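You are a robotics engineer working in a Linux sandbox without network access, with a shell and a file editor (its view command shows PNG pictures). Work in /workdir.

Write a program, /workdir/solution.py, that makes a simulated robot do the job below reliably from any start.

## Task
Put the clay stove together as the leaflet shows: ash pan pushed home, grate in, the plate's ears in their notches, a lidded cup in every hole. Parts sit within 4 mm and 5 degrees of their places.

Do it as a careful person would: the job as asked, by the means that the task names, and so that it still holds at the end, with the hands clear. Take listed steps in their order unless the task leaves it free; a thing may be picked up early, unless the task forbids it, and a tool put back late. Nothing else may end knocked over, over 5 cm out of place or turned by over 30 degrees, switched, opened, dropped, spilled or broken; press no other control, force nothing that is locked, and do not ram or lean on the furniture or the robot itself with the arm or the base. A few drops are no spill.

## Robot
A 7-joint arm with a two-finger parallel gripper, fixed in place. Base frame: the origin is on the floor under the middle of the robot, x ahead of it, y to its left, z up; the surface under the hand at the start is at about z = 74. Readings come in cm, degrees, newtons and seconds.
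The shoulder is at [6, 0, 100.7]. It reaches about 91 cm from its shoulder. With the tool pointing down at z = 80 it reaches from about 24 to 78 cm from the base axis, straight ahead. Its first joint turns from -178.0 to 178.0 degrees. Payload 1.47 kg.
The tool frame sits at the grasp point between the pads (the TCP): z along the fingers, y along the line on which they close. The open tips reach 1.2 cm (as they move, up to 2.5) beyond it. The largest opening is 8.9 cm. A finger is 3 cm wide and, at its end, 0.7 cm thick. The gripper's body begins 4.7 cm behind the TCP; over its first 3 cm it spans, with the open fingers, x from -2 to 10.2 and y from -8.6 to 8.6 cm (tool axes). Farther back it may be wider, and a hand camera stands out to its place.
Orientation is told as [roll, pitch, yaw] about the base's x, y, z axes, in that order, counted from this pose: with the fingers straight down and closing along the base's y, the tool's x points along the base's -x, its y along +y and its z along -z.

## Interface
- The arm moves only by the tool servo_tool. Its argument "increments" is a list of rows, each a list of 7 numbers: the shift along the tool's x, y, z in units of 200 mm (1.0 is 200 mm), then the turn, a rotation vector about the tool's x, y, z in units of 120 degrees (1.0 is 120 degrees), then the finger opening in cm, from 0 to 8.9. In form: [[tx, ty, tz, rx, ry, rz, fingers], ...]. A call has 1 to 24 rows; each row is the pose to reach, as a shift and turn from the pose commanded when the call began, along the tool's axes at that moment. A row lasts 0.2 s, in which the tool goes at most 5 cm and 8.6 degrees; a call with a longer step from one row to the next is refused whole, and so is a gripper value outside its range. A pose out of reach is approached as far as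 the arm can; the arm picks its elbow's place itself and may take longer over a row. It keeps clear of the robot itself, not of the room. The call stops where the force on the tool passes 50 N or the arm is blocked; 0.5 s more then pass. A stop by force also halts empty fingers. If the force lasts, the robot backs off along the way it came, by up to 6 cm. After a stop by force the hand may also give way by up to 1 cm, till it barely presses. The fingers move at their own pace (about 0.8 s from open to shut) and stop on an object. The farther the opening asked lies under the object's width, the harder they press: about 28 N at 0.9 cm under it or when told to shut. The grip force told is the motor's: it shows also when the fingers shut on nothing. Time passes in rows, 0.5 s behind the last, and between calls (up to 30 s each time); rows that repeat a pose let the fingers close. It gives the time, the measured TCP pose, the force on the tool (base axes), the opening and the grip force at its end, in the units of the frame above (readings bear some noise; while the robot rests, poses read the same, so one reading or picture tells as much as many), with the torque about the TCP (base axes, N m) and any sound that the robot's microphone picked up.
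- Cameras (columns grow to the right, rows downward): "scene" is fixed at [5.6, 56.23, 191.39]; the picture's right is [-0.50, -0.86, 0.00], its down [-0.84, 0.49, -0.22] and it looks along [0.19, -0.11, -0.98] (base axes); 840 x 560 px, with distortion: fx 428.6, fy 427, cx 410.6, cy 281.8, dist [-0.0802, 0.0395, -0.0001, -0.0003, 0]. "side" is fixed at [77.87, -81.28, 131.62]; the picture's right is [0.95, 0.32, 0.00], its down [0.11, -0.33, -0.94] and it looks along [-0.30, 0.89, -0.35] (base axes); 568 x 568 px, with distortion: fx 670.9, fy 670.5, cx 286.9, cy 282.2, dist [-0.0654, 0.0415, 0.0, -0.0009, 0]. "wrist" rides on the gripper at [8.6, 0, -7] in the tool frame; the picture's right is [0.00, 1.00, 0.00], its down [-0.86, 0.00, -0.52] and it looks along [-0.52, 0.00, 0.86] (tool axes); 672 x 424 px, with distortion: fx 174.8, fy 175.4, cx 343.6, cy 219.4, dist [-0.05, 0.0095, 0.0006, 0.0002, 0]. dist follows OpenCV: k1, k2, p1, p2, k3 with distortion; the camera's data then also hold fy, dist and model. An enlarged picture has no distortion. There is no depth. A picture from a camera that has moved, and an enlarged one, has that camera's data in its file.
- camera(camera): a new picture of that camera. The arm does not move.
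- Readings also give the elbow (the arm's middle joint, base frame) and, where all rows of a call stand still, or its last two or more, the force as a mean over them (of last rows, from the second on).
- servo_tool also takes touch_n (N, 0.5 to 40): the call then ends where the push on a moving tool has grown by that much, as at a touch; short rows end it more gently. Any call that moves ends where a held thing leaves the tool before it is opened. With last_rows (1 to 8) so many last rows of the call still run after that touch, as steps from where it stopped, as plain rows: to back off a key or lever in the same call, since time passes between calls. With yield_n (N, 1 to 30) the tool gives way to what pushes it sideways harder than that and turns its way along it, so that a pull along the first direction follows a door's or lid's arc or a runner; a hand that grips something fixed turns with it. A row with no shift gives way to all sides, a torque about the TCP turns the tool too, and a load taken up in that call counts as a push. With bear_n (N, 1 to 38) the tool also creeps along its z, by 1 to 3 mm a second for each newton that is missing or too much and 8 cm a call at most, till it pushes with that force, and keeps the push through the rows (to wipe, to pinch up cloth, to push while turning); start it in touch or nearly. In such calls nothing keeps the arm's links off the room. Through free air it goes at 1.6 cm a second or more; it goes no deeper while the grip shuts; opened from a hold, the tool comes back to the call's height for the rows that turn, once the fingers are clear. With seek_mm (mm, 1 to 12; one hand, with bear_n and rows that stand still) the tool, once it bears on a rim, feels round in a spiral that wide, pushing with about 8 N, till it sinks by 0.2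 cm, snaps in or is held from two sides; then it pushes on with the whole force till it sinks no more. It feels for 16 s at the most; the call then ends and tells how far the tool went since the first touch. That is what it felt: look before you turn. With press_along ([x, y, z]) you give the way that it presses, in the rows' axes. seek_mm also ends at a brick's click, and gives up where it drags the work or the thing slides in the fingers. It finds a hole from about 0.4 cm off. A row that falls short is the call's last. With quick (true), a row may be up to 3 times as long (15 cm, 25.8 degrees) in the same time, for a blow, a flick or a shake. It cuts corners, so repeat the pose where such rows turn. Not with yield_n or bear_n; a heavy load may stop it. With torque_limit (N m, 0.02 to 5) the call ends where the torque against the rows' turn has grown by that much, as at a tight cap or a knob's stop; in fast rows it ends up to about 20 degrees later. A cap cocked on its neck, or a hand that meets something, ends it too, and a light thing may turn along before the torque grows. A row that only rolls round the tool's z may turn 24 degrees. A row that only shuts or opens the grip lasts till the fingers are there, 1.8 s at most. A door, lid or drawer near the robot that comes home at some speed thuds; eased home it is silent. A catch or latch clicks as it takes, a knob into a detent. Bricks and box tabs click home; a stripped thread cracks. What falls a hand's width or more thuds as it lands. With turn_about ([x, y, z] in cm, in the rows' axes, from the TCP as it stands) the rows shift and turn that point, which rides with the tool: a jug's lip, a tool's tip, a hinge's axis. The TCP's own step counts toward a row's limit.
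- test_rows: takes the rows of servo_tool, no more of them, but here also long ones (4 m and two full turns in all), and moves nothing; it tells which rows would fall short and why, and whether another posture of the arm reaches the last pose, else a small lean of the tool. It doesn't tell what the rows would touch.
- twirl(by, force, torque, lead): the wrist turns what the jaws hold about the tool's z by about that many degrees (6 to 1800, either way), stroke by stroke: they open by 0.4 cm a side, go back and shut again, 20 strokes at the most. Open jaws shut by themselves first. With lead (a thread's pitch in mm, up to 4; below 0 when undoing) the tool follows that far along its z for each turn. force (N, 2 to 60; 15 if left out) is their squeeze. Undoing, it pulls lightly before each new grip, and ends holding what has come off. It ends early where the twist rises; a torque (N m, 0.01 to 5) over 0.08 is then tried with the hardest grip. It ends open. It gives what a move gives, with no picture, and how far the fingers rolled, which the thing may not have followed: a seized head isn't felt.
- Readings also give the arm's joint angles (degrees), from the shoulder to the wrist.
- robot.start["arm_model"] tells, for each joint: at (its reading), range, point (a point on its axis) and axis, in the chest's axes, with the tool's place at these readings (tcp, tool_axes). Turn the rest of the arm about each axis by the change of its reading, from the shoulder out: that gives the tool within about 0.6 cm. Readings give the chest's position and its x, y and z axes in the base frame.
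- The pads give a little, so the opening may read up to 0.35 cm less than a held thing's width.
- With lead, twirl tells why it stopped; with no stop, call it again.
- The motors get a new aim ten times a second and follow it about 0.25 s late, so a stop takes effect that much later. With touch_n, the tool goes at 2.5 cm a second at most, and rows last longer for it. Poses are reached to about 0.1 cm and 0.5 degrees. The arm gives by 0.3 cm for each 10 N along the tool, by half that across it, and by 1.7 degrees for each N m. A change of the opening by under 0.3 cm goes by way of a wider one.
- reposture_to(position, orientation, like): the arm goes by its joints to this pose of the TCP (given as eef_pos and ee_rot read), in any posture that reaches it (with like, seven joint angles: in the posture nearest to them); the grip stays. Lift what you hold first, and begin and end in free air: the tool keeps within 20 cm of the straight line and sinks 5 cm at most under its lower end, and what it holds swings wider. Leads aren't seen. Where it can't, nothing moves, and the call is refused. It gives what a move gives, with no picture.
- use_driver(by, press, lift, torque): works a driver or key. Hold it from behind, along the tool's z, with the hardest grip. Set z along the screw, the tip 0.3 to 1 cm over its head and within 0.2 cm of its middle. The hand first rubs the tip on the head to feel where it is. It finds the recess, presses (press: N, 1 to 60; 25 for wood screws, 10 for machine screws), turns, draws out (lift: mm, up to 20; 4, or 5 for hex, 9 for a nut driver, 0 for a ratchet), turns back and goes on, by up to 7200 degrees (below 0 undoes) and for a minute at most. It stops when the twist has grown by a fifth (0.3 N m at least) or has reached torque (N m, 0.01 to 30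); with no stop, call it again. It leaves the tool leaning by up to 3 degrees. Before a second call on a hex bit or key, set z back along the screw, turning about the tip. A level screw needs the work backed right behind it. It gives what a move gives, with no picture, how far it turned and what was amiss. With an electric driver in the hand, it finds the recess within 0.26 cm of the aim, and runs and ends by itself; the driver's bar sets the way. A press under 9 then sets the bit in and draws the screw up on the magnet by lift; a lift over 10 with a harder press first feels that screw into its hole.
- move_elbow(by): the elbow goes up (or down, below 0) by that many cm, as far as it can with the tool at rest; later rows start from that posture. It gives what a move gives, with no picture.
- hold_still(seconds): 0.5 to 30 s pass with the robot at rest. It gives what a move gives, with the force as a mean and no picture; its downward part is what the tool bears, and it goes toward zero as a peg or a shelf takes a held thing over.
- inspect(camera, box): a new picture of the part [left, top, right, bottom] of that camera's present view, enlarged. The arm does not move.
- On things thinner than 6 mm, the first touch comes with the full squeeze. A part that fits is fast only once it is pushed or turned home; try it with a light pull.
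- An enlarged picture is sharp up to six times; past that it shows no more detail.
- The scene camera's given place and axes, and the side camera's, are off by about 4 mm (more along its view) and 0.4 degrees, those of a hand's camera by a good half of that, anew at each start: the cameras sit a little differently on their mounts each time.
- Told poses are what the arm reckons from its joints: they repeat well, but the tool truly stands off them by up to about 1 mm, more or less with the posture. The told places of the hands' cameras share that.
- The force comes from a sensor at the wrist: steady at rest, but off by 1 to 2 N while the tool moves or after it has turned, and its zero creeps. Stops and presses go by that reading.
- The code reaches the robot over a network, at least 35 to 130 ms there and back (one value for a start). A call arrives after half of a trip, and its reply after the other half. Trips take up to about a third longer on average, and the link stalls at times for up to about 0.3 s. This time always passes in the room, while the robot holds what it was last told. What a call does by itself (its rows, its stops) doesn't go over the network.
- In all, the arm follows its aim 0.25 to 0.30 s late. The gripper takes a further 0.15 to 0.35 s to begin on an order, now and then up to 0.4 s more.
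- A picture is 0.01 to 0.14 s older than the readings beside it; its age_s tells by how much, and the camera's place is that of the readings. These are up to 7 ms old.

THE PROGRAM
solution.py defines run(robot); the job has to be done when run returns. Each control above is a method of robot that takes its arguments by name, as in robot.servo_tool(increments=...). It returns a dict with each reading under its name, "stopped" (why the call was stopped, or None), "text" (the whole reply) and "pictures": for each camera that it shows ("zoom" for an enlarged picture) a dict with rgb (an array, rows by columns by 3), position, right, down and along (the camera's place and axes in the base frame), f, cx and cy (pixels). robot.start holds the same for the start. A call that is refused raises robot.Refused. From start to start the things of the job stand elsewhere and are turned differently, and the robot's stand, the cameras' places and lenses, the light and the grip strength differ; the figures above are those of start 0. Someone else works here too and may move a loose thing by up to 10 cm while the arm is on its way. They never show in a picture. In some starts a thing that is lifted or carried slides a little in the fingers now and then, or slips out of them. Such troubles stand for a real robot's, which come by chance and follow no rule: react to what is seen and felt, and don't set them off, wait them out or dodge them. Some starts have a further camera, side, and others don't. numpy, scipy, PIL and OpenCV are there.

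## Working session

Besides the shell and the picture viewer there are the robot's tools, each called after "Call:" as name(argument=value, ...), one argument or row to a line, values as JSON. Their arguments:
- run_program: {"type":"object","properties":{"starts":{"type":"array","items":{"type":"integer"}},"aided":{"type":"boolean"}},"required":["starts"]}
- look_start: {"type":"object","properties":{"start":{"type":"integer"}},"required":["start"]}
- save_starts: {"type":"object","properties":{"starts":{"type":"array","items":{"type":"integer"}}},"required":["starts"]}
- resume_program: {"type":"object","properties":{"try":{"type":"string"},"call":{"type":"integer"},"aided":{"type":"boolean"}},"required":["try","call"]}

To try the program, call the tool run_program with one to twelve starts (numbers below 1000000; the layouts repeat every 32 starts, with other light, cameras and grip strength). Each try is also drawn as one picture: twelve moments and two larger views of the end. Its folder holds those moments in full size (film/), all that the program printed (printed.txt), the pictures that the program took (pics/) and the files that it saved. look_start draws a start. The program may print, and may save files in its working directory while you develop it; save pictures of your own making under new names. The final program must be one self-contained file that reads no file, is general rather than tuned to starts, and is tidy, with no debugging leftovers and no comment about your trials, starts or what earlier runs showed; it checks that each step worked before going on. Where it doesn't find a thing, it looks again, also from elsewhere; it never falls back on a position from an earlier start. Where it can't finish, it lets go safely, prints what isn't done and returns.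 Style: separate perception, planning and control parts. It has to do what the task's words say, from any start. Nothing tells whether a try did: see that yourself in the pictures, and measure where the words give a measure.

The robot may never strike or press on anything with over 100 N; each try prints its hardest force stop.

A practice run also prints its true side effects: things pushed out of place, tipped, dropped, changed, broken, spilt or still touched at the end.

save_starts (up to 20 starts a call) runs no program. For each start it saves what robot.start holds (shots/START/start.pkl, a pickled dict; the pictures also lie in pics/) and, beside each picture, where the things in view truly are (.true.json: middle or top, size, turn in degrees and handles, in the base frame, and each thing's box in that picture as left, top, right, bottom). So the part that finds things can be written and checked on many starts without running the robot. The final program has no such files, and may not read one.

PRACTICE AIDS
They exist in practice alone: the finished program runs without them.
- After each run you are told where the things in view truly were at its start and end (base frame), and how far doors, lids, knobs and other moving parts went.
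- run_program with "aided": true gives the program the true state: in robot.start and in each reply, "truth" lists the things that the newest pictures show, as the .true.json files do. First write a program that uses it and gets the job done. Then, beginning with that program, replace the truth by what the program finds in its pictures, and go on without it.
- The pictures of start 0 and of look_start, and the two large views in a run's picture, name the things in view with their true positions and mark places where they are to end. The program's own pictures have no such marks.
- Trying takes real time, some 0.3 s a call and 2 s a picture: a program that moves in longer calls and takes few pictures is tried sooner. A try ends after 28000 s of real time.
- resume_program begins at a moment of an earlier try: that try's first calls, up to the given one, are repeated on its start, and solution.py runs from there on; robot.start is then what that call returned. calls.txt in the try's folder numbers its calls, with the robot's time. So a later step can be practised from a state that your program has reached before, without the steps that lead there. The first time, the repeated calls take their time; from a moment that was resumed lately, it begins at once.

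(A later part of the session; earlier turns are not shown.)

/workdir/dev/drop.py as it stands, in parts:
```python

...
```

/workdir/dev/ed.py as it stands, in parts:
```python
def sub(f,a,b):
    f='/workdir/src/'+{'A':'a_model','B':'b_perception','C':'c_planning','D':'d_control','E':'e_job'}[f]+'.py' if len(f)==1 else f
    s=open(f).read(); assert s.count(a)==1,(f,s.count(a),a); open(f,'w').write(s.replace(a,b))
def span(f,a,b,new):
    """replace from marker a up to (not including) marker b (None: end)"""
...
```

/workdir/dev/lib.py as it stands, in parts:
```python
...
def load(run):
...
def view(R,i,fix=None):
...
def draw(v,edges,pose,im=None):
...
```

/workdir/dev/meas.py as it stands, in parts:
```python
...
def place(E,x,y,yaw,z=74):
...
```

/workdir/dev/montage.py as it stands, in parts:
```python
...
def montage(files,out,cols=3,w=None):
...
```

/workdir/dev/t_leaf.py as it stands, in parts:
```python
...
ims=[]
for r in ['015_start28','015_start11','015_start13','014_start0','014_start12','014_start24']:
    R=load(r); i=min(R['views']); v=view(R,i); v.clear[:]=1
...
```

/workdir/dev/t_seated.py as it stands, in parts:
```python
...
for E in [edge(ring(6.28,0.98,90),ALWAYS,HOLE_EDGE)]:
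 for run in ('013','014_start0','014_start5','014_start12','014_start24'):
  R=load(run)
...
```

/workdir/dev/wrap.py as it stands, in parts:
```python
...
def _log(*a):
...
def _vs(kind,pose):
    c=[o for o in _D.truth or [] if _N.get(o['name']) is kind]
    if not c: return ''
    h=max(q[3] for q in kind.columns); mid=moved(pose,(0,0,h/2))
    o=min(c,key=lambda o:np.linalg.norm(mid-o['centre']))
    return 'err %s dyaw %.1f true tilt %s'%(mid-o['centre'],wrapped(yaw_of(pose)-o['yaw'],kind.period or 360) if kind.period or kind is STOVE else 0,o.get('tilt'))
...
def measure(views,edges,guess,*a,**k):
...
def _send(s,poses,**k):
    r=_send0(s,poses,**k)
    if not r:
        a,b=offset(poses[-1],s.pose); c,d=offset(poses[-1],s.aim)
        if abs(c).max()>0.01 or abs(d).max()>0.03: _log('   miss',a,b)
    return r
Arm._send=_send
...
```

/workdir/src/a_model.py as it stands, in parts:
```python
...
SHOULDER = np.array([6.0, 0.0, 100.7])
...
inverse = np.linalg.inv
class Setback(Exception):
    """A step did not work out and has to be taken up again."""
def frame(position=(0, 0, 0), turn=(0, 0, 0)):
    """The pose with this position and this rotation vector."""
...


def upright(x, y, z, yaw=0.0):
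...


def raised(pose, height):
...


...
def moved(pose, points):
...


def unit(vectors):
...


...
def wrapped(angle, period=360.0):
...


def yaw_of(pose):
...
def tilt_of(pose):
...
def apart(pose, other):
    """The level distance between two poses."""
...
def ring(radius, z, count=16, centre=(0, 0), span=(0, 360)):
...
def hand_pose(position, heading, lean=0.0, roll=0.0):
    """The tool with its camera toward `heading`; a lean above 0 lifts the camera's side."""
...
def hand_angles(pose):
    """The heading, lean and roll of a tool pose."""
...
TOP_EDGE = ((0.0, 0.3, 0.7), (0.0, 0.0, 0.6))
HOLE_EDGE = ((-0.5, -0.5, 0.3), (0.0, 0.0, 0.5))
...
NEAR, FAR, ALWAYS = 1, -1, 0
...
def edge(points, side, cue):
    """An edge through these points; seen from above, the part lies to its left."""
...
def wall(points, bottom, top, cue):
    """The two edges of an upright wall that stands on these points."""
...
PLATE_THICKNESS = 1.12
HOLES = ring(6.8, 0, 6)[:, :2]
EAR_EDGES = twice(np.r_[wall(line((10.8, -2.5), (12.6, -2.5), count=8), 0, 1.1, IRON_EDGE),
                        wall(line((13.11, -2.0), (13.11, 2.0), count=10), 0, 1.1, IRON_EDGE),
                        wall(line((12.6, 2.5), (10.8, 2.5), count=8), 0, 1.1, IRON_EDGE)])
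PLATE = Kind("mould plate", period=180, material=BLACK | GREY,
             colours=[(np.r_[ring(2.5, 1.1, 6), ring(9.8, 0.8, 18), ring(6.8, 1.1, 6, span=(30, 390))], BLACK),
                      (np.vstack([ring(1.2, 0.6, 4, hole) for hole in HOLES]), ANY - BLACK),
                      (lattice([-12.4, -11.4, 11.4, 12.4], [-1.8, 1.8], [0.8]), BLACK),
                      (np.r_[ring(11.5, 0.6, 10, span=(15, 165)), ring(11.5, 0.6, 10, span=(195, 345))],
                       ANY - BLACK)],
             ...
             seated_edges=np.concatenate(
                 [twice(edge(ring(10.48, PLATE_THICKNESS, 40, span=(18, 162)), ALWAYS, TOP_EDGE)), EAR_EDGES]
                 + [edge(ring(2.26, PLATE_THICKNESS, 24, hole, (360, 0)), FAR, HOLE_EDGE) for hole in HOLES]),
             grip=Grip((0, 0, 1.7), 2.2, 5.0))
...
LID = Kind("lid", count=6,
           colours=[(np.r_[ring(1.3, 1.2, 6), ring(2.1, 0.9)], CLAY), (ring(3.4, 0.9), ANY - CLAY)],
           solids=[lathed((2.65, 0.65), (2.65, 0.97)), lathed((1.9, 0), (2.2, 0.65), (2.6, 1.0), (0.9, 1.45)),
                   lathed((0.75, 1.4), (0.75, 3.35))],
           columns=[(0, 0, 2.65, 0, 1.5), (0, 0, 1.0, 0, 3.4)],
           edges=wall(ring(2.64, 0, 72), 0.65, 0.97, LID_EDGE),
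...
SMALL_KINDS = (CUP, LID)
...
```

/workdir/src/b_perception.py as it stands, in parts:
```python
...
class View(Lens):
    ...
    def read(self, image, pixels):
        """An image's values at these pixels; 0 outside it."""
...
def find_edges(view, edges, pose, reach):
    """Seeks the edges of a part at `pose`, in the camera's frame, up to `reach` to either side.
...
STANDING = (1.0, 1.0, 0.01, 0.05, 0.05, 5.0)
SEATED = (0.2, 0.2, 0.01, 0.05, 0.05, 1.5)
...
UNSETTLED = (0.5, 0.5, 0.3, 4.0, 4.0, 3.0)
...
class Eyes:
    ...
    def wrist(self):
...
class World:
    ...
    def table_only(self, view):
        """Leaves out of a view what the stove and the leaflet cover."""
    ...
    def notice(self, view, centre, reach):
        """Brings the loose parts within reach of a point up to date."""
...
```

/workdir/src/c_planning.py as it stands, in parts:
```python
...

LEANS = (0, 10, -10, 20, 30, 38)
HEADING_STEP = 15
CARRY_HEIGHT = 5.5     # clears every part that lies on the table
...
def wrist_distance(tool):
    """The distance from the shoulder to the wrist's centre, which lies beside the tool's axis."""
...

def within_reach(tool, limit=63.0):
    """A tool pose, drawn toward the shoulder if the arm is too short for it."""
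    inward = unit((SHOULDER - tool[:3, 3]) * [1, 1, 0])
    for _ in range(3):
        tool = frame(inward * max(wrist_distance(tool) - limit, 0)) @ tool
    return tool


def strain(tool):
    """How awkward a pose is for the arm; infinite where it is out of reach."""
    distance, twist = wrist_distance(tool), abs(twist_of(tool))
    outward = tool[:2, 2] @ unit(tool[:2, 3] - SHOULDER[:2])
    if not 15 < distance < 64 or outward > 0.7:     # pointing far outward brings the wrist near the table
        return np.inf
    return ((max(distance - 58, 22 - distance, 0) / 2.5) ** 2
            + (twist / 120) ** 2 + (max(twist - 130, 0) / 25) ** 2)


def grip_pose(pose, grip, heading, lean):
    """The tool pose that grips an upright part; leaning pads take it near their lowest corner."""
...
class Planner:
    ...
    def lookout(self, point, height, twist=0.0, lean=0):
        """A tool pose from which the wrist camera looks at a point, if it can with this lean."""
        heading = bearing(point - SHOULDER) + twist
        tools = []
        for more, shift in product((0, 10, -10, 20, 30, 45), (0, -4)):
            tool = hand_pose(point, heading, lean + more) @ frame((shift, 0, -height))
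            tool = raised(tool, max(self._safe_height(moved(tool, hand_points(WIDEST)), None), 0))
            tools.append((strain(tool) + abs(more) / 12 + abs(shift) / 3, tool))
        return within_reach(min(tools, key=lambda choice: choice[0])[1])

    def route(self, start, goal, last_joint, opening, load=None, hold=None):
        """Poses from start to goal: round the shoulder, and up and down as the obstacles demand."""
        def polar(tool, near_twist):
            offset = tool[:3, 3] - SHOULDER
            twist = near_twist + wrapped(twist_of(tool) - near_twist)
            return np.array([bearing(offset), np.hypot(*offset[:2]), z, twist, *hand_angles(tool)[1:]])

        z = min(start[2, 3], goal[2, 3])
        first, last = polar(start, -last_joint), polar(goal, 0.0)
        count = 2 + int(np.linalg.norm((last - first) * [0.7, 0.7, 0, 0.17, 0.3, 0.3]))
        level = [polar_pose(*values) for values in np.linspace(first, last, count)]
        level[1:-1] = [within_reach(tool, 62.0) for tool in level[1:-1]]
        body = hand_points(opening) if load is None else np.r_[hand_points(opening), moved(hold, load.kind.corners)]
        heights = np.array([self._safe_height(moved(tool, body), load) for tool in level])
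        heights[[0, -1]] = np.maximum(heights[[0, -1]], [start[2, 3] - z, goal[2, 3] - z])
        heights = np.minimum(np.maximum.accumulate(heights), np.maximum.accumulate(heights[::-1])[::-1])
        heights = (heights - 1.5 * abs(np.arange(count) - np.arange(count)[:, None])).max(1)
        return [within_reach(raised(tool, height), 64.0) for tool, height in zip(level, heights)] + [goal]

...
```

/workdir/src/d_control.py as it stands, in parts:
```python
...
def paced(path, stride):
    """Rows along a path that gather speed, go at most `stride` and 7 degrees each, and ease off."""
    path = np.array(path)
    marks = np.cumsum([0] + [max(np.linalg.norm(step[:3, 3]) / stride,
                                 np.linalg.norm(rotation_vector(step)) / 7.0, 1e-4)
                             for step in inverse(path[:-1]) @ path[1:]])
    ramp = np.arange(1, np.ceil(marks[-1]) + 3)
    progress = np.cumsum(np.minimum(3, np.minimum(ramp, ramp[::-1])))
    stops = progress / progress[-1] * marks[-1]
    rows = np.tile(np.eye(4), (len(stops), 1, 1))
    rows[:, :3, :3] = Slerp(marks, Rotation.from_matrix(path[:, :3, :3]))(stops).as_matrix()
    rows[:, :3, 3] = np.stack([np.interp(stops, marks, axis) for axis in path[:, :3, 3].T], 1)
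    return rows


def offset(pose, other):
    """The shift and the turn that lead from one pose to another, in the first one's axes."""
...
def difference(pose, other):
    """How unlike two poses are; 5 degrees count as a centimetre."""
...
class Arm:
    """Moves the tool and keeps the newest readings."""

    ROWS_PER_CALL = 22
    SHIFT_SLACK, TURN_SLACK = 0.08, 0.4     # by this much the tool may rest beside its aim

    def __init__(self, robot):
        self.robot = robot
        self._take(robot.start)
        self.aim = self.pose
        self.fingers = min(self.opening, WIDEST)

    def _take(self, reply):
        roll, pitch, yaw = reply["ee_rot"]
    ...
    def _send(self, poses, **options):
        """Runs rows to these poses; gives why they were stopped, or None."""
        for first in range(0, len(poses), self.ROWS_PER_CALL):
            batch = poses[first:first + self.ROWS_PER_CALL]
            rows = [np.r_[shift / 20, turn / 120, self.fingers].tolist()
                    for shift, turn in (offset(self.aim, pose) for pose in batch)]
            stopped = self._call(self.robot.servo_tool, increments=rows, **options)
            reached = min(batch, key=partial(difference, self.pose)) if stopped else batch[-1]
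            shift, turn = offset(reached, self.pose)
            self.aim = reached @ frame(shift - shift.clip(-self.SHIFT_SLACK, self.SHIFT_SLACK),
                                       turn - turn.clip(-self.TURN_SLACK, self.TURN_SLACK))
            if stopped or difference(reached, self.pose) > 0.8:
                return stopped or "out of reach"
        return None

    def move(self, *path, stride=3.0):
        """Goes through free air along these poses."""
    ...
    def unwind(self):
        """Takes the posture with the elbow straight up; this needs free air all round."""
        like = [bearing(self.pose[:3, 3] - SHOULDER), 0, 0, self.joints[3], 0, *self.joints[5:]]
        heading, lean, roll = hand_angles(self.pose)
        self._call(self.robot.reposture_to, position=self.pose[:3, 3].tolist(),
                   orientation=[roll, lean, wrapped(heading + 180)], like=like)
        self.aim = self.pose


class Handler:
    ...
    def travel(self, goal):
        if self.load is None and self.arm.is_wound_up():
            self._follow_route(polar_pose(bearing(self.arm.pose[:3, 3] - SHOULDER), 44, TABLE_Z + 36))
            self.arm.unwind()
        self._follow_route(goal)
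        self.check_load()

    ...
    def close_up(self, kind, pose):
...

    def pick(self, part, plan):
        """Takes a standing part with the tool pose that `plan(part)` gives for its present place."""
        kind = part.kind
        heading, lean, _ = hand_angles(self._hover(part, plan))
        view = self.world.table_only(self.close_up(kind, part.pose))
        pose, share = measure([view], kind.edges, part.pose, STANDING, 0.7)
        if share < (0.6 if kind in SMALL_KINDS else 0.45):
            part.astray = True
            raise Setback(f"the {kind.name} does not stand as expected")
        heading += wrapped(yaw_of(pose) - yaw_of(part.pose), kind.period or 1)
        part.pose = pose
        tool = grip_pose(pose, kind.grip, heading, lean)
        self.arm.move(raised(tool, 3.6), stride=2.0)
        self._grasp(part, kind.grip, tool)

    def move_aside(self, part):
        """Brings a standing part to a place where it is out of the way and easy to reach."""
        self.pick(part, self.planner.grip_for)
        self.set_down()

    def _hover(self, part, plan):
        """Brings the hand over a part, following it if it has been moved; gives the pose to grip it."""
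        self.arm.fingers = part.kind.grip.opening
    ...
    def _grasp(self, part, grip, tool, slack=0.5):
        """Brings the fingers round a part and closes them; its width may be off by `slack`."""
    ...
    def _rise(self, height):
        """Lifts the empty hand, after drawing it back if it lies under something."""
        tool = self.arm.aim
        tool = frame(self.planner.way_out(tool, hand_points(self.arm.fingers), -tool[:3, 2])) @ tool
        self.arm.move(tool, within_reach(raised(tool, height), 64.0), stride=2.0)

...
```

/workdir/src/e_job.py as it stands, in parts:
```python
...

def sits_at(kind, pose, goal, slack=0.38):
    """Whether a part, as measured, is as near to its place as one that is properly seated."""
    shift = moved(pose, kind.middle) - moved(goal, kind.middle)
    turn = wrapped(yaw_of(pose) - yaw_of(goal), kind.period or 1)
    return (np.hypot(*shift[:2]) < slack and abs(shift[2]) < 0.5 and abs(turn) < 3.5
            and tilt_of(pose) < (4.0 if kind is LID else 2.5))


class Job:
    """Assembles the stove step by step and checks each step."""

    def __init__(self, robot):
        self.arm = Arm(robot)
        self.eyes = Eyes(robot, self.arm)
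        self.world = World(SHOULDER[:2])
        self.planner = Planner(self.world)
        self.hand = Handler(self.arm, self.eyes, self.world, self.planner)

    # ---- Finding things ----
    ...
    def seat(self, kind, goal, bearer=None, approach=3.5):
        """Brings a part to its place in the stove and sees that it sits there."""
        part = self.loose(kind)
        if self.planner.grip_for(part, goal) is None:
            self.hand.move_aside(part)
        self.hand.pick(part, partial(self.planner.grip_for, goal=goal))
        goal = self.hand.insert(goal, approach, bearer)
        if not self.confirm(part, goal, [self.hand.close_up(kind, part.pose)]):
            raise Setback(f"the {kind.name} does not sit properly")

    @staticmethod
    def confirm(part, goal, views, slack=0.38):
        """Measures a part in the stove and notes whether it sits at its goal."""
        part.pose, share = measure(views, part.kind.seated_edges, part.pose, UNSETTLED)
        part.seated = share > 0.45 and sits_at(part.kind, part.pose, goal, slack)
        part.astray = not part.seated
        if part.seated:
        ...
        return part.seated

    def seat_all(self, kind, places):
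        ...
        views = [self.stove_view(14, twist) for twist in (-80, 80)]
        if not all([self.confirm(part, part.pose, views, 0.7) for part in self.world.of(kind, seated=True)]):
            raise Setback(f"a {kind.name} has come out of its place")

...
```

View /workdir/view/m.jpg

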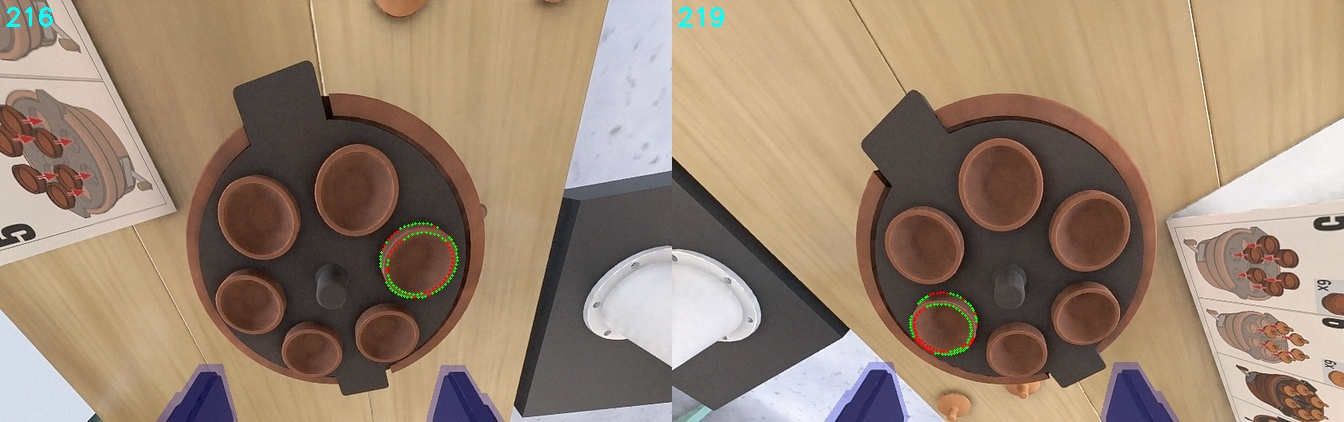

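```bash
cd /workdir; cat > /tmp/l.py <<'E'
exec(open('dev/lib.py').read().split("if __name__")[0])
ims=[]
for r,i in (('016_start24',888),('016_start24',130),('016_start8',91),('016_start59',109)):
    R=load(r); v=view(R,i); e=[e for e in R['rec'] if e['id']==i][-1]; ims.append(draw(v,e['edges'],e['pose']))
montage(ims,'view/m.jpg',2,672)
E
python3 /tmp/l.py
```

```text
(no output)
```

View /workdir/view/m.jpg

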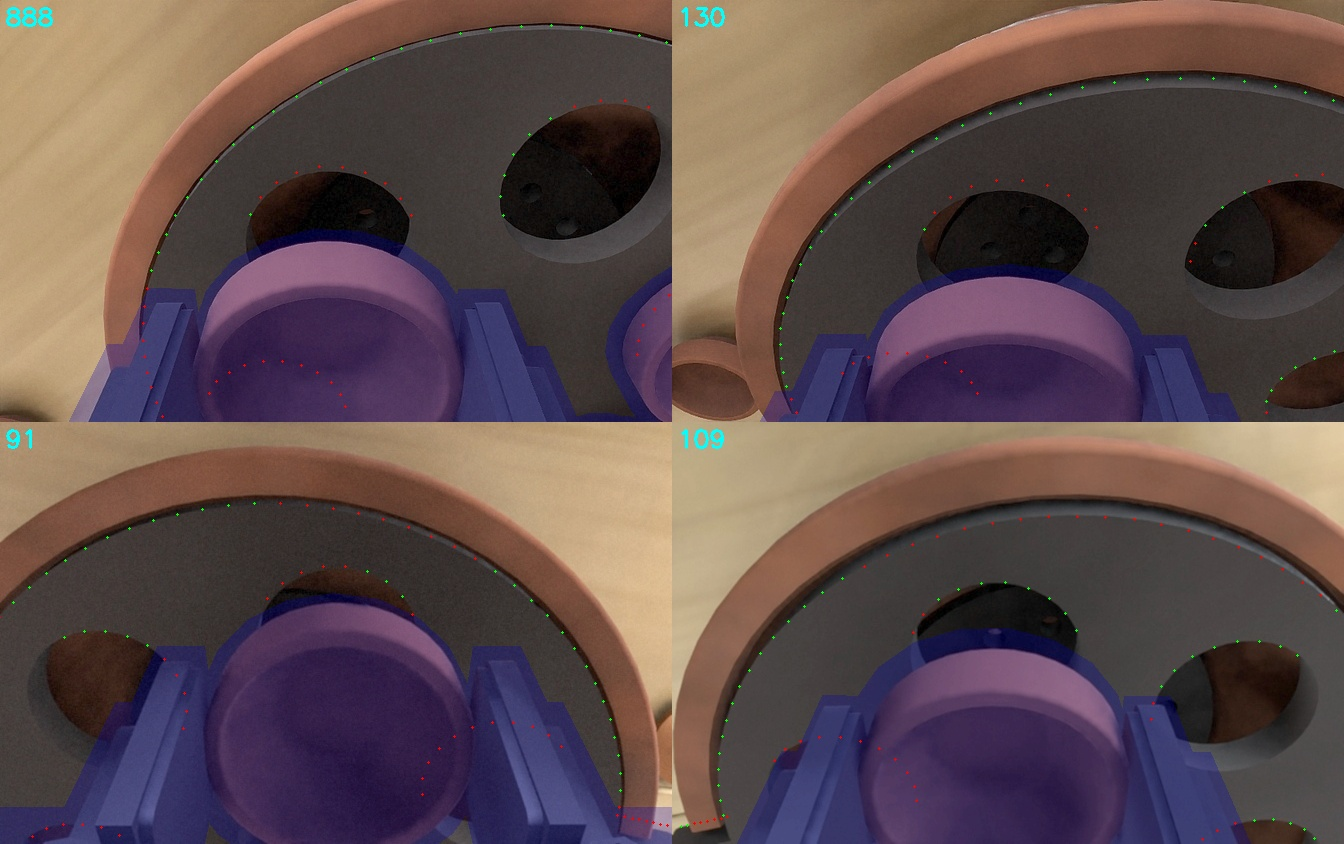

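```bash
cd /workdir; cat > /tmp/e.py <<'E'
exec(open('/workdir/dev/ed.py').read())
sub('A','''span=(18, 162)), ALWAYS, TOP_EDGE)), EAR_EDGES]
                 + [edge(ring(2.26, PLATE_THICKNESS, 24, hole, (360, 0)), FAR, HOLE_EDGE) for hole in HOLES]),''','''span=(18, 162)), FAR, TOP_EDGE)), EAR_EDGES]
                 + [wall(ring(2.25, 0, 40, hole, (360, 0)), 0, PLATE_THICKNESS, HOLE_EDGE) for hole in HOLES]),''')
sub('/workdir/dev/wrap.py','max(q[3] for q','max(q[4] for q')
E
python3 /tmp/e.py; cat > dev/t_drift.py <<'E'
exec(open('dev/lib.py').read().split("if __name__")[0])
for r in sys.argv[1:]:
    R=load(r); out=[]; conf={}
    for k,e in enumerate(R['rec']):
        if e['kind']=='mould plate' and e.get('args') and e['args'][0]==SEATED:
            v=view(R,e['id']); held=R['rec'][k-1]
            p,s=measure([v],PLATE.seated_edges,e['guess'],SEATED,0.4)
            h=np.c_[HOLES,np.zeros(6)]; j=np.linalg.norm((moved(p,h)-held['pose'][:3,3])[:,:2],axis=1).argmin()
            nxt=next(q for q in R['rec'][k+1:] if q['kind']=='cup' and q['pose'][2,3]<85)
            c=moved(nxt['pose'],(0,0,2))[:2]
            t=min((o['centre'] for o in nxt['truth'] if o['name']=='clay cake cup'),key=lambda q:np.linalg.norm(q[:2]-c))[:2]
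            Rt=v.tool[:2,:2]
            out.append([*(moved(e['pose'],h[j])[:2]-t)@Rt,*(moved(p,h[j])[:2]-t)@Rt,*(c-t)@Rt,s])
        elif e.get('args') and e['args']==(UNSETTLED,) and sum(q['id']==e['id'] for q in R['rec'])==1 and e['pose'][2,3]>78:
            if e['kind']=='mould plate': e['pose'],e['share']=measure([view(R,e['id'])],PLATE.seated_edges,e['guess'],UNSETTLED)
            conf.setdefault(e['kind'],[]).append((tilt_of(e['pose']),e['share']))
    out=np.array(out); print(r,len(out),'old/new/seated err, share: mean',out.mean(0),'sd',out.std(0),'min share',out[:,-1].min())
    for k,c in conf.items(): c=np.array(c); print('   ',k,'tilt',np.sort(c[:,0])[-8:],'share min',c[:,1].min())
for p in (hand_pose((23.83,-7.77,77.95),-300,38),hand_pose((33.45,-2.93,90.68),-342.2,38)): print(wrist_distance(p))
E
python3 dev/t_drift.py 016_start8 016_start24 016_start59
```

```text
016_start8 24 old/new/seated err, share: mean [-0.08  0.03 -0.07  0.03  0.01  0.07  0.84] sd [0.07 0.05 0.07 0.05 0.05 0.06 0.12] min share 0.6666666666666666
    grate tilt [0.13] share min 0.8809523809523809
    mould plate tilt [0.04] share min 0.6867924528301886
    cup tilt [0.67 0.69 0.72 0.85 1.02 1.31 1.52 3.24] share min 0.8018867924528302
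016_start24 28 old/new/seated err, share: mean [-0.06  0.05 -0.09  0.03 -0.01  0.01  0.88] sd [0.07 0.05 0.05 0.06 0.05 0.03 0.09] min share 0.7272727272727273
    grate tilt [0.48] share min 0.8777777777777778
    mould plate tilt [0.29] share min 0.846820809248555
    cup tilt [0.6  0.62 0.63 0.67 0.75 1.08 3.42 3.49] share min 0.8018867924528302
016_start59 6 old/new/seated err, share: mean [-0.01 -0.06  0.   -0.05 -0.02  0.07  0.89] sd [0.04 0.12 0.04 0.12 0.04 0.08 0.04] min share 0.8375
    grate tilt [0.95] share min 0.9883720930232558
    mould plate tilt [0.67] share min 0.7075098814229249
    cup tilt [0.3  0.31 0.48 0.5  0.78 2.21] share min 0.8018867924528302
    lid tilt [0.3  0.97 1.72 2.08 2.17 2.24] share min 0.9583333333333334
16.233615203182097
10.178401643541683
```

```bash
cd /workdir; cat > /tmp/l.py <<'E'
exec(open('dev/lib.py').read().split("if __name__")[0])
for r in ('016_start8','016_start24','016_start59','015_start13','015_start28','014_start5'):
    R=load(r)
    e=[e for e in R['rec'] if e['kind']=='mould plate' and 83<e['pose'][2,3]<84.5][0]; v=view(R,e['id'])
    p,s=measure([v],PLATE.seated_edges,e['pose'],UNSETTLED); P=inverse(v.pose)@p; o=[]
    for z,side in ((PLATE_THICKNESS,FAR),(0,NEAR)):
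        E=np.concatenate([edge(ring(2.25,z,40,h,(360,0)),side,HOLE_EDGE) for h in HOLES]); pts,nm,n=find_edges(v,E,P,0.15)
        c=HOLES[np.linalg.norm(pts[:,None,:2]-HOLES,axis=2).argmin(1)]; o.append((pts,nm,np.c_[unit(pts[:,:2]-c),0*c[:,0]]))
    def res(q):
        Q=P@frame(q[:3],q[3:6]); return np.concatenate([(moved(Q,pts+d*q[6+k])*nm).sum(1) for k,(pts,nm,d) in enumerate(o)])
    f=least_squares(res,np.zeros(8),loss='soft_l1',f_scale=0.02); print(r,p[2,3].round(2),f.x[:6],'radii',(2.25+f.x[6:]).round(3).tolist(),np.median(abs(f.fun)).round(3))
E
python3 /tmp/l.py
```

```text
016_start8 83.79 [-0.01 -0.05  0.57 -2.07  1.68  0.01] radii [2.296, 2.219] 0.023
016_start24 83.76 [ 0.   -0.04  0.07 -0.1   0.04  0.  ] radii [2.228, 2.248] 0.013
016_start59 83.73 [ 0.05  0.06  0.45  1.48 -0.64 -0.1 ] radii [2.275, 2.225] 0.023
015_start13 83.73 [-0.   -0.03 -0.   -0.24  0.2   0.01] radii [2.226, 2.302] 0.023
015_start28 83.73 [-0.01 -0.02 -0.04  0.09  0.21 -0.02] radii [2.219, 2.289] 0.029
014_start5 83.73 [ 0.01 -0.04  0.05 -0.36  0.33  0.02] radii [2.22, 2.284] 0.029
```

```bash
cd /workdir; cat > /tmp/e.py <<'E'
exec(open('/workdir/dev/ed.py').read())
sub('A','wall(ring(2.25, 0, 40, hole, (360, 0)), 0, PLATE','wall(ring(2.22, 0, 40, hole, (360, 0)), 0.08, PLATE')
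span('C','def within_reach(','def strain(','''def within_reach(tool, margin=0.0):
    """A tool pose, shifted toward the shoulder or away from it if the arm would not get there."""
    outward = unit((tool[:3, 3] - SHOULDER) * [1, 1, 0])
    for _ in range(4):
        distance = wrist_distance(tool)
        tool = frame(outward * (np.clip(distance, ARM_FOLDED + margin, ARM_STRETCHED - margin) - distance)) @ tool
    return tool


''')
sub('C','not 15 < distance < 64 or outward > 0.7:     # pointing far outward brings the wrist near the table','not ARM_FOLDED < distance < ARM_STRETCHED or outward > 0.7:     # the wrist would come near the table')
sub('C','LEANS = (0, 10, -10, 20, 30, 38)\n','ARM_FOLDED, ARM_STRETCHED = 15.0, 64.0     # the range of the wrist\'s distance from the shoulder\nLEANS = (0, 10, -10, 20, 30, 38)\n')
sub('C','within_reach(tool, 62.0)','within_reach(tool, 2.0)')
sub('C','within_reach(raised(tool, height), 64.0)','within_reach(raised(tool, height))')
sub('C','choice[0])[1])','choice[0])[1], 1.0)')
sub('D','within_reach(raised(tool, height), 64.0)','within_reach(raised(tool, height))')
sub('D','''    SHIFT_SLACK, TURN_SLACK = 0.08, 0.4     # by this much the tool may rest beside its aim
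''','')
sub('D','''        self.aim = self.pose
        self.fingers''','''        self.fingers''')
span('D','            reached = min(batch','        return None\n\n    def move','''            if stopped or difference(batch[-1], self.pose) > 1.0:
                return stopped or "out of reach"
''')
sub('D',''', like=like)
        self.aim = self.pose
''',''', like=like)
''')
for f in ('d_control','e_job'):
    p=f'/workdir/src/{f}.py'; s=open(p).read().replace('arm.aim','arm.pose').replace('self.aim','self.pose'); open(p,'w').write(s)
p='/workdir/dev/drop.py'; s=open(p).read().replace('arm.aim','arm.pose'); open(p,'w').write(s)
span('/workdir/dev/wrap.py','        a,b=offset(poses[-1],s.pose)','    return r\nArm._send','''        a,b=offset(poses[-1],s.pose)
        if abs(a).max()>0.12 or abs(b).max()>0.6: _log('   miss',a,b)
''')
span('D','    def pick(self','    def move_aside','''    def pick(self, part, plan):
        """Takes a standing part with the tool pose that `plan(part)` gives for its present place."""
        kind = part.kind
        heading, lean, _ = hand_angles(self._hover(part, plan))
        for height in (3.6, 3.3):
            view = self.world.table_only(self.close_up(kind, part.pose))
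            pose, share = measure([view], kind.edges, part.pose, STANDING, 0.7)
            if share < (0.6 if kind in SMALL_KINDS else 0.45):
                self._doubt(part)
            heading += wrapped(yaw_of(pose) - yaw_of(part.pose), kind.period or 1)
            part.pose, tool = pose, grip_pose(pose, kind.grip, heading, lean)
            self.arm.move(raised(tool, height), stride=2.0)
        self._grasp(part, kind.grip, tool)

    def _doubt(self, part):
        """A part does not look as it should: it has been moved just now, or it does not stand upright."""
        expected = part.pose
        self.world.notice(self.eyes.wrist(), expected[:2, 3], 20)
        part.astray = apart(part.pose, expected) < 1.5
        raise Setback(f"the {part.kind.name} does not stand as expected")

''')
span('E','def sits_at(','\n\nclass Job','''def sits_at(kind, pose, goal, slack, tilt=2.7):
    """Whether a part, as measured, lies within `slack` and `tilt` of its place."""
    shift = moved(pose, kind.middle) - moved(goal, kind.middle)
    turn = wrapped(yaw_of(pose) - yaw_of(goal), kind.period or 1)
    return np.hypot(*shift[:2]) < slack and abs(shift[2]) < 0.5 and abs(turn) < 3.5 and tilt_of(pose) < tilt
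''')
sub('E','[self.hand.close_up(kind, part.pose)]):','[self.hand.close_up(kind, part.pose)], 0.38, 4.5 if kind is LID else 2.7):')
sub('E','views, slack=0.38):','views, slack, tilt):')
sub('E','goal, slack)\n','goal, slack, tilt)\n')
sub('E','views, 0.7)','views, 0.7, 8.0)')
E
python3 /tmp/e.py; python3 dev/t_drift.py 016_start8 016_start24 016_start59 | grep -v "cup\|grate\|lid"; sed -n '/def pick/,/def _doubt/p' src/d_control.py | head -0; dev/build.sh
```

```text
016_start8 24 old/new/seated err, share: mean [-0.08  0.03 -0.04  0.03  0.01  0.07  0.84] sd [0.07 0.05 0.07 0.05 0.05 0.06 0.11] min share 0.6829268292682927
    mould plate tilt [0.21] share min 0.6943396226415094
016_start24 28 old/new/seated err, share: mean [-0.06  0.05 -0.05  0.03 -0.01  0.01  0.88] sd [0.07 0.05 0.04 0.06 0.05 0.03 0.09] min share 0.7272727272727273
    mould plate tilt [0.12] share min 0.8386167146974063
016_start59 6 old/new/seated err, share: mean [-0.01 -0.06  0.03 -0.05 -0.02  0.07  0.88] sd [0.04 0.12 0.03 0.12 0.04 0.08 0.07] min share 0.775
    mould plate tilt [0.42] share min 0.7261904761904762
16.233615203182097
10.178401643541683
1834 solution.py
```

Call:
run_program(
  starts=[1,2,3,4,6,7],
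  aided=true,
)

```text
start 1: the program ran to its end; ended at 525 s after 314 calls; force stops 0; side effects: none; picture: runs/019_start1/film.png
truly, at the start (base frame, cm): clay stove middle [31.8, 46.0, 79.3], turned -45.0 degrees; ash pan middle [-6.6, 65.4, 75.6], turned 40.0 degrees; fire grate middle [9.6, 43.8, 75.7], turned -48.0 degrees; mould plate middle [20.9, 78.8, 76.2], turned -4.0 degrees; clay cake cup middle [42.7, 18.2, 75.2], turned -45.0 degrees; clay cup lid middle [21.8, 27.8, 75.7], turned -128.0 degrees; clay cake cup middle [58.2, 33.0, 75.2], turned 50.0 degrees; clay cup lid middle [65.2, 21.8, 75.7], turned 103.0 degrees; clay cake cup middle [50.1, 37.9, 75.2], turned 60.0 degrees; clay cup lid middle [59.8, 11.9, 75.7], turned -78.0 degrees; clay cake cup middle [50.6, -1.2, 75.2], turned -135.0 degrees; clay cup lid middle [43.0, 29.8, 75.7], turned -148.0 degrees; clay cake cup middle [53.3, 24.5, 75.2], turned -67.0 degrees; clay cup lid middle [34.0, 23.9, 75.7], turned 77.0 degrees; clay cake cup middle [77.7, 23.7, 75.2], turned -123.0 degrees; clay cup lid middle [39.2, 9.5, 75.7], turned -17.0 degrees
truly, at the end (base frame, cm): clay stove middle [31.8, 46.0, 79.3], turned -45.0 degrees; ash pan middle [27.8, 42.2, 76.2], turned -45.0 degrees; fire grate middle [31.8, 46.0, 80.7], turned -80.0 degrees; mould plate middle [31.9, 46.0, 85.9], turned -45.0 degrees; clay cake cup middle [38.4, 44.3, 85.1], turned 29.0 degrees; clay cup lid middle [30.0, 52.5, 87.4], turned -119.0 degrees; clay cake cup middle [30.1, 52.6, 85.1], turned 153.0 degrees; clay cup lid middle [33.5, 39.4, 87.4], turned 132.0 degrees; clay cake cup middle [36.7, 50.8, 85.1], turned 74.0 degrees; clay cup lid middle [26.9, 41.1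, 87.4], turned -33.0 degrees; clay cake cup middle [33.6, 39.3, 85.1], turned -76.0 degrees; clay cup lid middle [36.6, 50.7, 87.4], turned -58.0 degrees; clay cake cup middle [25.3, 47.8, 85.1], turned -37.0 degrees; clay cup lid middle [38.4, 44.2, 87.4], turned 91.0 degrees; clay cake cup middle [27.0, 41.2, 85.1], turned -30.0 degrees; clay cup lid middle [25.2, 47.7, 87.4], turned 33.0 degrees
The stove is put together.

start 2: the program ran to its end; ended at 513 s after 314 calls; force stops 0; side effects: none; picture: runs/019_start2/film.png
truly, at the start (base frame, cm): clay stove middle [50.0, 20.0, 79.3], turned -90.0 degrees; ash pan middle [32.9, 62.3, 75.6], turned -37.0 degrees; fire grate middle [33.2, 42.0, 75.7], turned -79.0 degrees; mould plate middle [61.7, 52.5, 76.2], turned -146.0 degrees; clay cake cup middle [61.6, -3.1, 75.2], turned -172.0 degrees; clay cup lid middle [30.7, 27.5, 75.7], turned -5.0 degrees; clay cake cup middle [59.8, -15.2, 75.2], turned 60.0 degrees; clay cup lid middle [32.0, 4.9, 75.7], turned 70.0 degrees; clay cake cup middle [58.0, -29.0, 75.2], turned 152.0 degrees; clay cup lid middle [36.8, -29.4, 75.7], turned 118.0 degrees; clay cake cup middle [49.2, -11.4, 75.2], turned 139.0 degrees; clay cup lid middle [31.9, -19.0, 75.7], turned -30.0 degrees; clay cake cup middle [40.4, -10.3, 75.2], turned -104.0 degrees; clay cup lid middle [31.2, -4.9, 75.7], turned -98.0 degrees; clay cake cup middle [45.6, -25.8, 75.2], turned -20.0 degrees; clay cup lid middle [41.8, 3.4, 75.7], turned -1.0 degrees
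truly, at the end (base frame, cm): clay stove middle [50.0, 20.0, 79.3], turned -90.0 degrees; ash pan middle [44.5, 19.9, 76.2], turned -90.0 degrees; fire grate middle [50.0, 19.8, 80.7], turned -109.0 degrees; mould plate middle [50.1, 19.8, 85.9], turned -90.0 degrees; clay cake cup middle [56.9, 19.7, 85.1], turned -142.0 degrees; clay cup lid middle [53.6, 25.5, 87.4], turned -22.0 degrees; clay cake cup middle [46.7, 25.6, 85.1], turned 86.0 degrees; clay cup lid middle [53.6, 13.7, 87.4], turned 83.0 degrees; clay cake cup middle [43.3, 19.7, 85.1], turned -103.0 degrees; clay cup lid middle [43.3, 19.6, 87.4], turned -170.0 degrees; clay cake cup middle [53.6, 25.6, 85.1], turned -132.0 degrees; clay cup lid middle [46.6, 13.7, 87.4], turned 28.0 degrees; clay cake cup middle [53.6, 13.8, 85.1], turned -29.0 degrees; clay cup lid middle [46.7, 25.5, 87.4], turned -55.0 degrees; clay cake cup middle [46.7, 13.9, 85.1], turned 28.0 degrees; clay cup lid middle [57.0, 19.6, 87.4], turned 103.0 degrees
cups: the cup is no longer where it was
The stove is put together.

start 3: the program ran to its end; ended at 587 s after 345 calls; force stops 0; side effects: none; picture: runs/019_start3/film.png
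truly, at the start (base frame, cm): clay stove middle [33.4, 53.0, 79.3], turned -48.0 degrees; ash pan middle [-8.9, 67.7, 75.6], turned -141.0 degrees; fire grate middle [6.8, 46.3, 75.7], turned -138.0 degrees; mould plate middle [12.8, 78.7, 76.2], turned 28.0 degrees; clay cake cup middle [62.9, 11.2, 75.2], turned -97.0 degrees; clay cup lid middle [41.9, 30.3, 75.7], turned -111.0 degrees; clay cake cup middle [62.0, 37.0, 75.2], turned -168.0 degrees; clay cup lid middle [19.4, 41.3, 75.7], turned 32.0 degrees; clay cake cup middle [58.7, 20.5, 75.2], turned 135.0 degrees; clay cup lid middle [46.3, 16.9, 75.7], turned 151.0 degrees; clay cake cup middle [49.8, 43.3, 75.2], turned -16.0 degrees; clay cup lid middle [24.7, 27.2, 75.7], turned -124.0 degrees; clay cake cup middle [51.0, 25.0, 75.2], turned 164.0 degrees; clay cup lid middle [33.6, 20.4, 75.7], turned -44.0 degrees; clay cake cup middle [52.7, 8.6, 75.2], turned 9.0 degrees; clay cup lid middle [40.0, 10.9, 75.7], turned 42.0 degrees
truly, at the end (base frame, cm): clay stove middle [33.4, 53.0, 79.3], turned -48.0 degrees; ash pan middle [29.2, 49.4, 76.2], turned -49.0 degrees; fire grate middle [33.4, 53.2, 80.7], turned -172.0 degrees; mould plate middle [33.4, 53.2, 85.9], turned -49.0 degrees; clay cake cup middle [28.3, 48.8, 85.1], turned 4.0 degrees; clay cup lid middle [31.9, 59.9, 87.4], turned -85.0 degrees; clay cake cup middle [39.8, 51.1, 85.1], turned -127.0 degrees; clay cup lid middle [38.5, 57.7, 87.4], turned 73.0 degrees; clay cake cup middle [27.0, 55.5, 85.1], turned 162.0 degrees; clay cup lid middle [34.7, 46.7, 87.4], turned -167.0 degrees; clay cake cup middle [38.5, 57.7, 85.1], turned 161.0 degrees; clay cup lid middle [39.7, 51.2, 87.4], turned -127.0 degrees; clay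 cake cup middle [32.0, 59.8, 85.1], turned -80.0 degrees; clay cup lid middle [27.0, 55.6, 87.4], turned -14.0 degrees; clay cake cup middle [34.7, 46.6, 85.1], turned 50.0 degrees; clay cup lid middle [28.2, 48.8, 87.4], turned 95.0 degrees
ash pan: the lid is no longer where it was
The stove is put together.

start 4: the program ran to its end; ended at 516 s after 318 calls; force stops 0; side effects: none; picture: runs/019_start4/film.png
truly, at the start (base frame, cm): clay stove middle [31.8, 46.0, 79.3], turned -45.0 degrees; ash pan middle [-5.5, 64.7, 75.6], turned -139.0 degrees; fire grate middle [8.6, 49.0, 75.7], turned -69.0 degrees; mould plate middle [16.8, 75.1, 76.2], turned 139.0 degrees; clay cake cup middle [63.0, 24.0, 75.2], turned -69.0 degrees; clay cup lid middle [32.8, 13.4, 75.7], turned -63.0 degrees; clay cake cup middle [57.6, 33.2, 75.2], turned -121.0 degrees; clay cup lid middle [61.6, 2.5, 75.7], turned -66.0 degrees; clay cake cup middle [47.9, 35.5, 75.2], turned 62.0 degrees; clay cup lid middle [30.1, 24.2, 75.7], turned 143.0 degrees; clay cake cup middle [39.9, 19.4, 75.2], turned 49.0 degrees; clay cup lid middle [14.9, 35.5, 75.7], turned 22.0 degrees; clay cake cup middle [53.6, 20.5, 75.2], turned -34.0 degrees; clay cup lid middle [48.5, 9.7, 75.7], turned -138.0 degrees; clay cake cup middle [58.7, 11.6, 75.2], turned -133.0 degrees; clay cup lid middle [50.9, 0.4, 75.7], turned -39.0 degrees
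truly, at the end (base frame, cm): clay stove middle [31.8, 46.0, 79.3], turned -45.0 degrees; ash pan middle [27.8, 42.1, 76.2], turned -45.0 degrees; fire grate middle [31.7, 45.9, 80.7], turned -99.0 degrees; mould plate middle [31.8, 45.8, 85.9], turned 136.0 degrees; clay cake cup middle [33.6, 39.1, 85.1], turned -40.0 degrees; clay cup lid middle [38.3, 44.0, 87.4], turned -35.0 degrees; clay cake cup middle [38.4, 44.0, 85.1], turned -67.0 degrees; clay cup lid middle [27.0, 40.8, 87.4], turned -7.0 degrees; clay cake cup middle [36.5, 50.6, 85.1], turned 77.0 degrees; clay cup lid middle [36.4, 50.5, 87.4], turned 158.0 degrees; clay cake cup middle [30.0, 52.3, 85.1], turned 155.0 degrees; clay cup lid middle [29.9, 52.1, 87.4], turned -3.0 degrees; clay cake cup middle [25.2, 47.4, 85.1], turned -4.0 degrees; clay cup lid middle [25.2, 47.3, 87.4], turned -91.0 degrees; clay cake cup middle [27.0, 40.9, 85.1], turned -38.0 degrees; clay cup lid middle [33.5, 39.1, 87.4], turned 20.0 degrees
ash pan: the ash pan does not stand as expected
The stove is put together.

start 6: the program ran to its end; ended at 657 s after 375 calls; force stops 0; side effects: none; picture: runs/019_start6/film.png
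truly, at the start (base frame, cm): clay stove middle [31.7, 53.7, 79.3], turned -45.0 degrees; ash pan middle [-4.1, 71.1, 75.6], turned -138.0 degrees; fire grate middle [10.3, 48.6, 75.7], turned -42.0 degrees; mould plate middle [17.5, 81.4, 76.2], turned -142.0 degrees; clay cake cup middle [47.1, 44.8, 75.2], turned 22.0 degrees; clay cup lid middle [53.0, 36.0, 75.7], turned 131.0 degrees; clay cake cup middle [71.8, 29.3, 75.2], turned 84.0 degrees; clay cup lid middle [26.5, 33.5, 75.7], turned 109.0 degrees; clay cake cup middle [61.0, 22.6, 75.2], turned -106.0 degrees; clay cup lid middle [55.3, 11.9, 75.7], turned -152.0 degrees; clay cake cup middle [40.8, 31.8, 75.2], turned 84.0 degrees; clay cup lid middle [20.5, 39.8, 75.7], turned 45.0 degrees; clay cake cup middle [50.8, 27.3, 75.2], turned -35.0 degrees; clay cup lid middle [30.2, 24.5, 75.7], turned -17.0 degrees; clay cake cup middle [63.7, 34.3, 75.2], turned -139.0 degrees; clay cup lid middle [41.2, 19.1, 75.7], turned -126.0 degrees
truly, at the end (base frame, cm): clay stove middle [31.7, 53.7, 79.3], turned -45.0 degrees; ash pan middle [27.8, 49.7, 76.2], turned -44.0 degrees; fire grate middle [31.8, 53.6, 80.7], turned -72.0 degrees; mould plate middle [31.7, 53.5, 85.9], turned 135.0 degrees; clay cake cup middle [36.5, 58.3, 85.1], turned -143.0 degrees; clay cup lid middle [29.9, 59.8, 87.4], turned 163.0 degrees; clay cake cup middle [27.0, 48.6, 85.1], turned -169.0 degrees; clay cup lid middle [36.5, 58.3, 87.4], turned 108.0 degrees; clay cake cup middle [33.6, 46.8, 85.1], turned -85.0 degrees; clay cup lid middle [27.1, 48.6, 87.4], turned -105.0 degrees; clay cake cup middle [29.9, 59.9, 85.1], turned 174.0 degrees; clay cup lid middle [33.7, 46.7, 87.4], turned 34.0 degrees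; clay cake cup middle [38.4, 51.7, 85.1], turned 41.0 degrees; clay cup lid middle [38.5, 51.7, 87.4], turned -2.0 degrees; clay cake cup middle [25.2, 55.2, 85.1], turned -121.0 degrees; clay cup lid middle [25.2, 55.1, 87.4], turned -80.0 degrees
cups: the cup does not sit properly
The stove is put together.

start 7: the program ran to its end; ended at 300 s after 145 calls; force stops 0; side effects: none; picture: runs/019_start7/film.png
truly, at the start (base frame, cm): clay stove middle [42.4, 49.5, 79.3], turned -45.0 degrees; ash pan middle [3.1, 72.9, 75.6], turned -128.0 degrees; fire grate middle [12.4, 48.0, 75.7], turned 47.0 degrees; mould plate middle [30.7, 78.3, 76.2], turned 40.0 degrees; clay cake cup middle [61.9, 39.5, 75.2], turned -85.0 degrees; clay cup lid middle [34.2, 30.7, 75.7], turned -42.0 degrees; clay cake cup middle [72.2, 34.4, 75.2], turned -39.0 degrees; clay cup lid middle [52.1, 21.9, 75.7], turned -52.0 degrees; clay cake cup middle [60.7, 26.0, 75.2], turned -176.0 degrees; clay cup lid middle [62.2, 10.3, 75.7], turned -155.0 degrees; clay cake cup middle [54.5, 32.9, 75.2], turned 86.0 degrees; clay cup lid middle [22.7, 39.9, 75.7], turned 79.0 degrees; clay cake cup middle [73.9, 19.6, 75.2], turned -42.0 degrees; clay cup lid middle [47.5, 13.9, 75.7], turned -103.0 degrees; clay cake cup middle [37.6, 22.2, 75.2], turned 65.0 degrees; clay cup lid middle [58.7, 1.2, 75.7], turned -31.0 degrees
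truly, at the end (base frame, cm): clay stove middle [42.4, 49.5, 79.3], turned -45.0 degrees; ash pan middle [3.1, 72.9, 75.6], turned -128.0 degrees; fire grate middle [12.4, 48.0, 75.7], turned 47.0 degrees; mould plate middle [30.7, 78.3, 76.2], turned 40.0 degrees; clay cake cup middle [61.9, 39.5, 75.2], turned -85.0 degrees; clay cup lid middle [22.1, 58.9, 75.7], turned 2.0 degrees; clay cake cup middle [72.2, 34.4, 75.2], turned -39.0 degrees; clay cup lid middle [52.1, 21.9, 75.7], turned -52.0 degrees; clay cake cup middle [60.7, 26.0, 75.2], turned -176.0 degrees; clay cup lid middle [62.2, 10.3, 75.7], turned -155.0 degrees; clay cake cup middle [54.5, 32.9, 75.2], turned 86.0 degrees; clay cup lid middle [44.8, 27.1, 75.7], turned 19.0 degrees; clay cake cup middle [73.9, 19.6, 75.2], turned -42.0 degrees; clay cup lid middle [47.5, 13.9, 75.7], turned -103.0 degrees; clay cake cup middle [37.6, 22.2, 75.2], turned 65.0 degrees; clay cup lid middle [58.7, 1.2, 75.7], turned -31.0 degrees
ash pan: the lid is no longer where it was
ash pan: the ash pan does not stand as expected
ash pan: the fingers did not close on the ash pan
ash pan: the fingers did not close on the ash pan
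ash pan: the fingers did not close on the ash pan
ash pan: the arm did not arrive: out of reach
ash pan: the arm did not arrive: out of reach
ash pan: the arm did not arrive: out of reach
ash pan: the arm did not arrive: out of reach
ash pan: the arm did not arrive: out of reach
Not done: ash pan, grate, mould plate, cups, lids
```

```bash
cd /workdir; python3 dev/sum.py 019
```

```text
== 019_start1 ['[314 525]  END real 483 cpu 19 pics 102']
   final 15 0 []
== 019_start2 ['[314 513]  END real 489 cpu 21 pics 105']
   [139 243] SETBACK the cup is no longer where it was
   final 15 11 ['e cup 0.32 t0 y-52', 'p lid 0.44 t0 y68', 'e cup 0.31 t0 y176', 'p lid 0.46 t0 y173', 'e cup 0.32 t0 y-13']
== 019_start3 ['[345 587]  END real 509 cpu 22 pics 111']
   [29 61] SETBACK the lid is no longer where it was
   final 15 8 ['e cup 0.35 t0 y52', 'p lid 0.26 t0 y-37', 'e cup 0.41 t0 y-150', 'p lid 0.37 t0 y-119', 'p lid 0.35 t0 y-79']
== 019_start4 ['[318 516]  END real 489 cpu 20 pics 108']
   [35 67] SETBACK the ash pan does not stand as expected
   final 15 10 ['e cup 0.34 t0 y5', 'p lid 0.25 t0 y10', 'p lid 0.39 t0 y38', 'p lid 0.38 t0 y-157', 'e cup 0.27 t0 y-160']
== 019_start6 ['[375 657]  END real 593 cpu 25 pics 119']
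   [201 368] CHANGED e cup [33.6, 46.8, 85.3] yaw -75.0 tilt 4 z [83.8, 86.7]
   [203 370] SETBACK the cup does not sit properly
   [214 390] SILHOUETTE pic 210 212 214 cup [33.61 46.67 84.16] tilt 4 share 0.99 cpu 2 err [-0.01 -0.05 0.06] dyaw 0.0 true tilt 4
   final 15 10 ['p lid 0.47 t0 y-152', 'e cup 0.31 t0 y-124', 'e cup 0.36 t0 y-40', 'p lid 0.36 t0 y-60', 'e cup 0.37 t0 y-141']
== 019_start7 ['[145 300]  END real 227 cpu 22 pics 52']
   [16 39] SETBACK the lid is no longer where it was
   [51 93] SETBACK the ash pan does not stand as expected
   [62 114] SILHOUETTE pic 58 60 62 ash pan [25.3 19.98 83.39] tilt 48 share 0.81 cpu 2 err [ 23.11 -53.69 8.86] dyaw -173.3 true tilt 0
   [66 130] SETBACK the fingers did not close on the ash pan
   [77 151] SILHOUETTE pic 73 75 77 ash pan [20.49 16.41 83.8 ] tilt 50 share 1.00 cpu 2 err [ 17.88 -55.37 9.24] dyaw -73.9 true tilt 0
   [80 164] SETBACK the fingers did not close on the ash pan
   [91 186] SILHOUETTE pic 87 89 91 ash pan [16.1 11.16 83.85] tilt 50 share 1.00 cpu 2 err [ 14.04 -61.09 9.28] dyaw -110.2 true tilt 0
   [105 222] SILHOUETTE pic 101 103 105 ash pan [ 8.61 12.67 83.62] tilt 49 share 0.86 cpu 2 err [ 4.98 -61.32 9.07] dyaw 95.2 true tilt 0
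   [106 225] SETBACK out of reach
   [116 245] SETBACK out of reach
   final 15 15 ['h pan 44.71 t0 y-83', 'grate 30.45 t0 y92', 'plate 32.57 t0 y85', 'e cup 18.25 t0 y-40', 'p lid 19.59 t0 y47']
```

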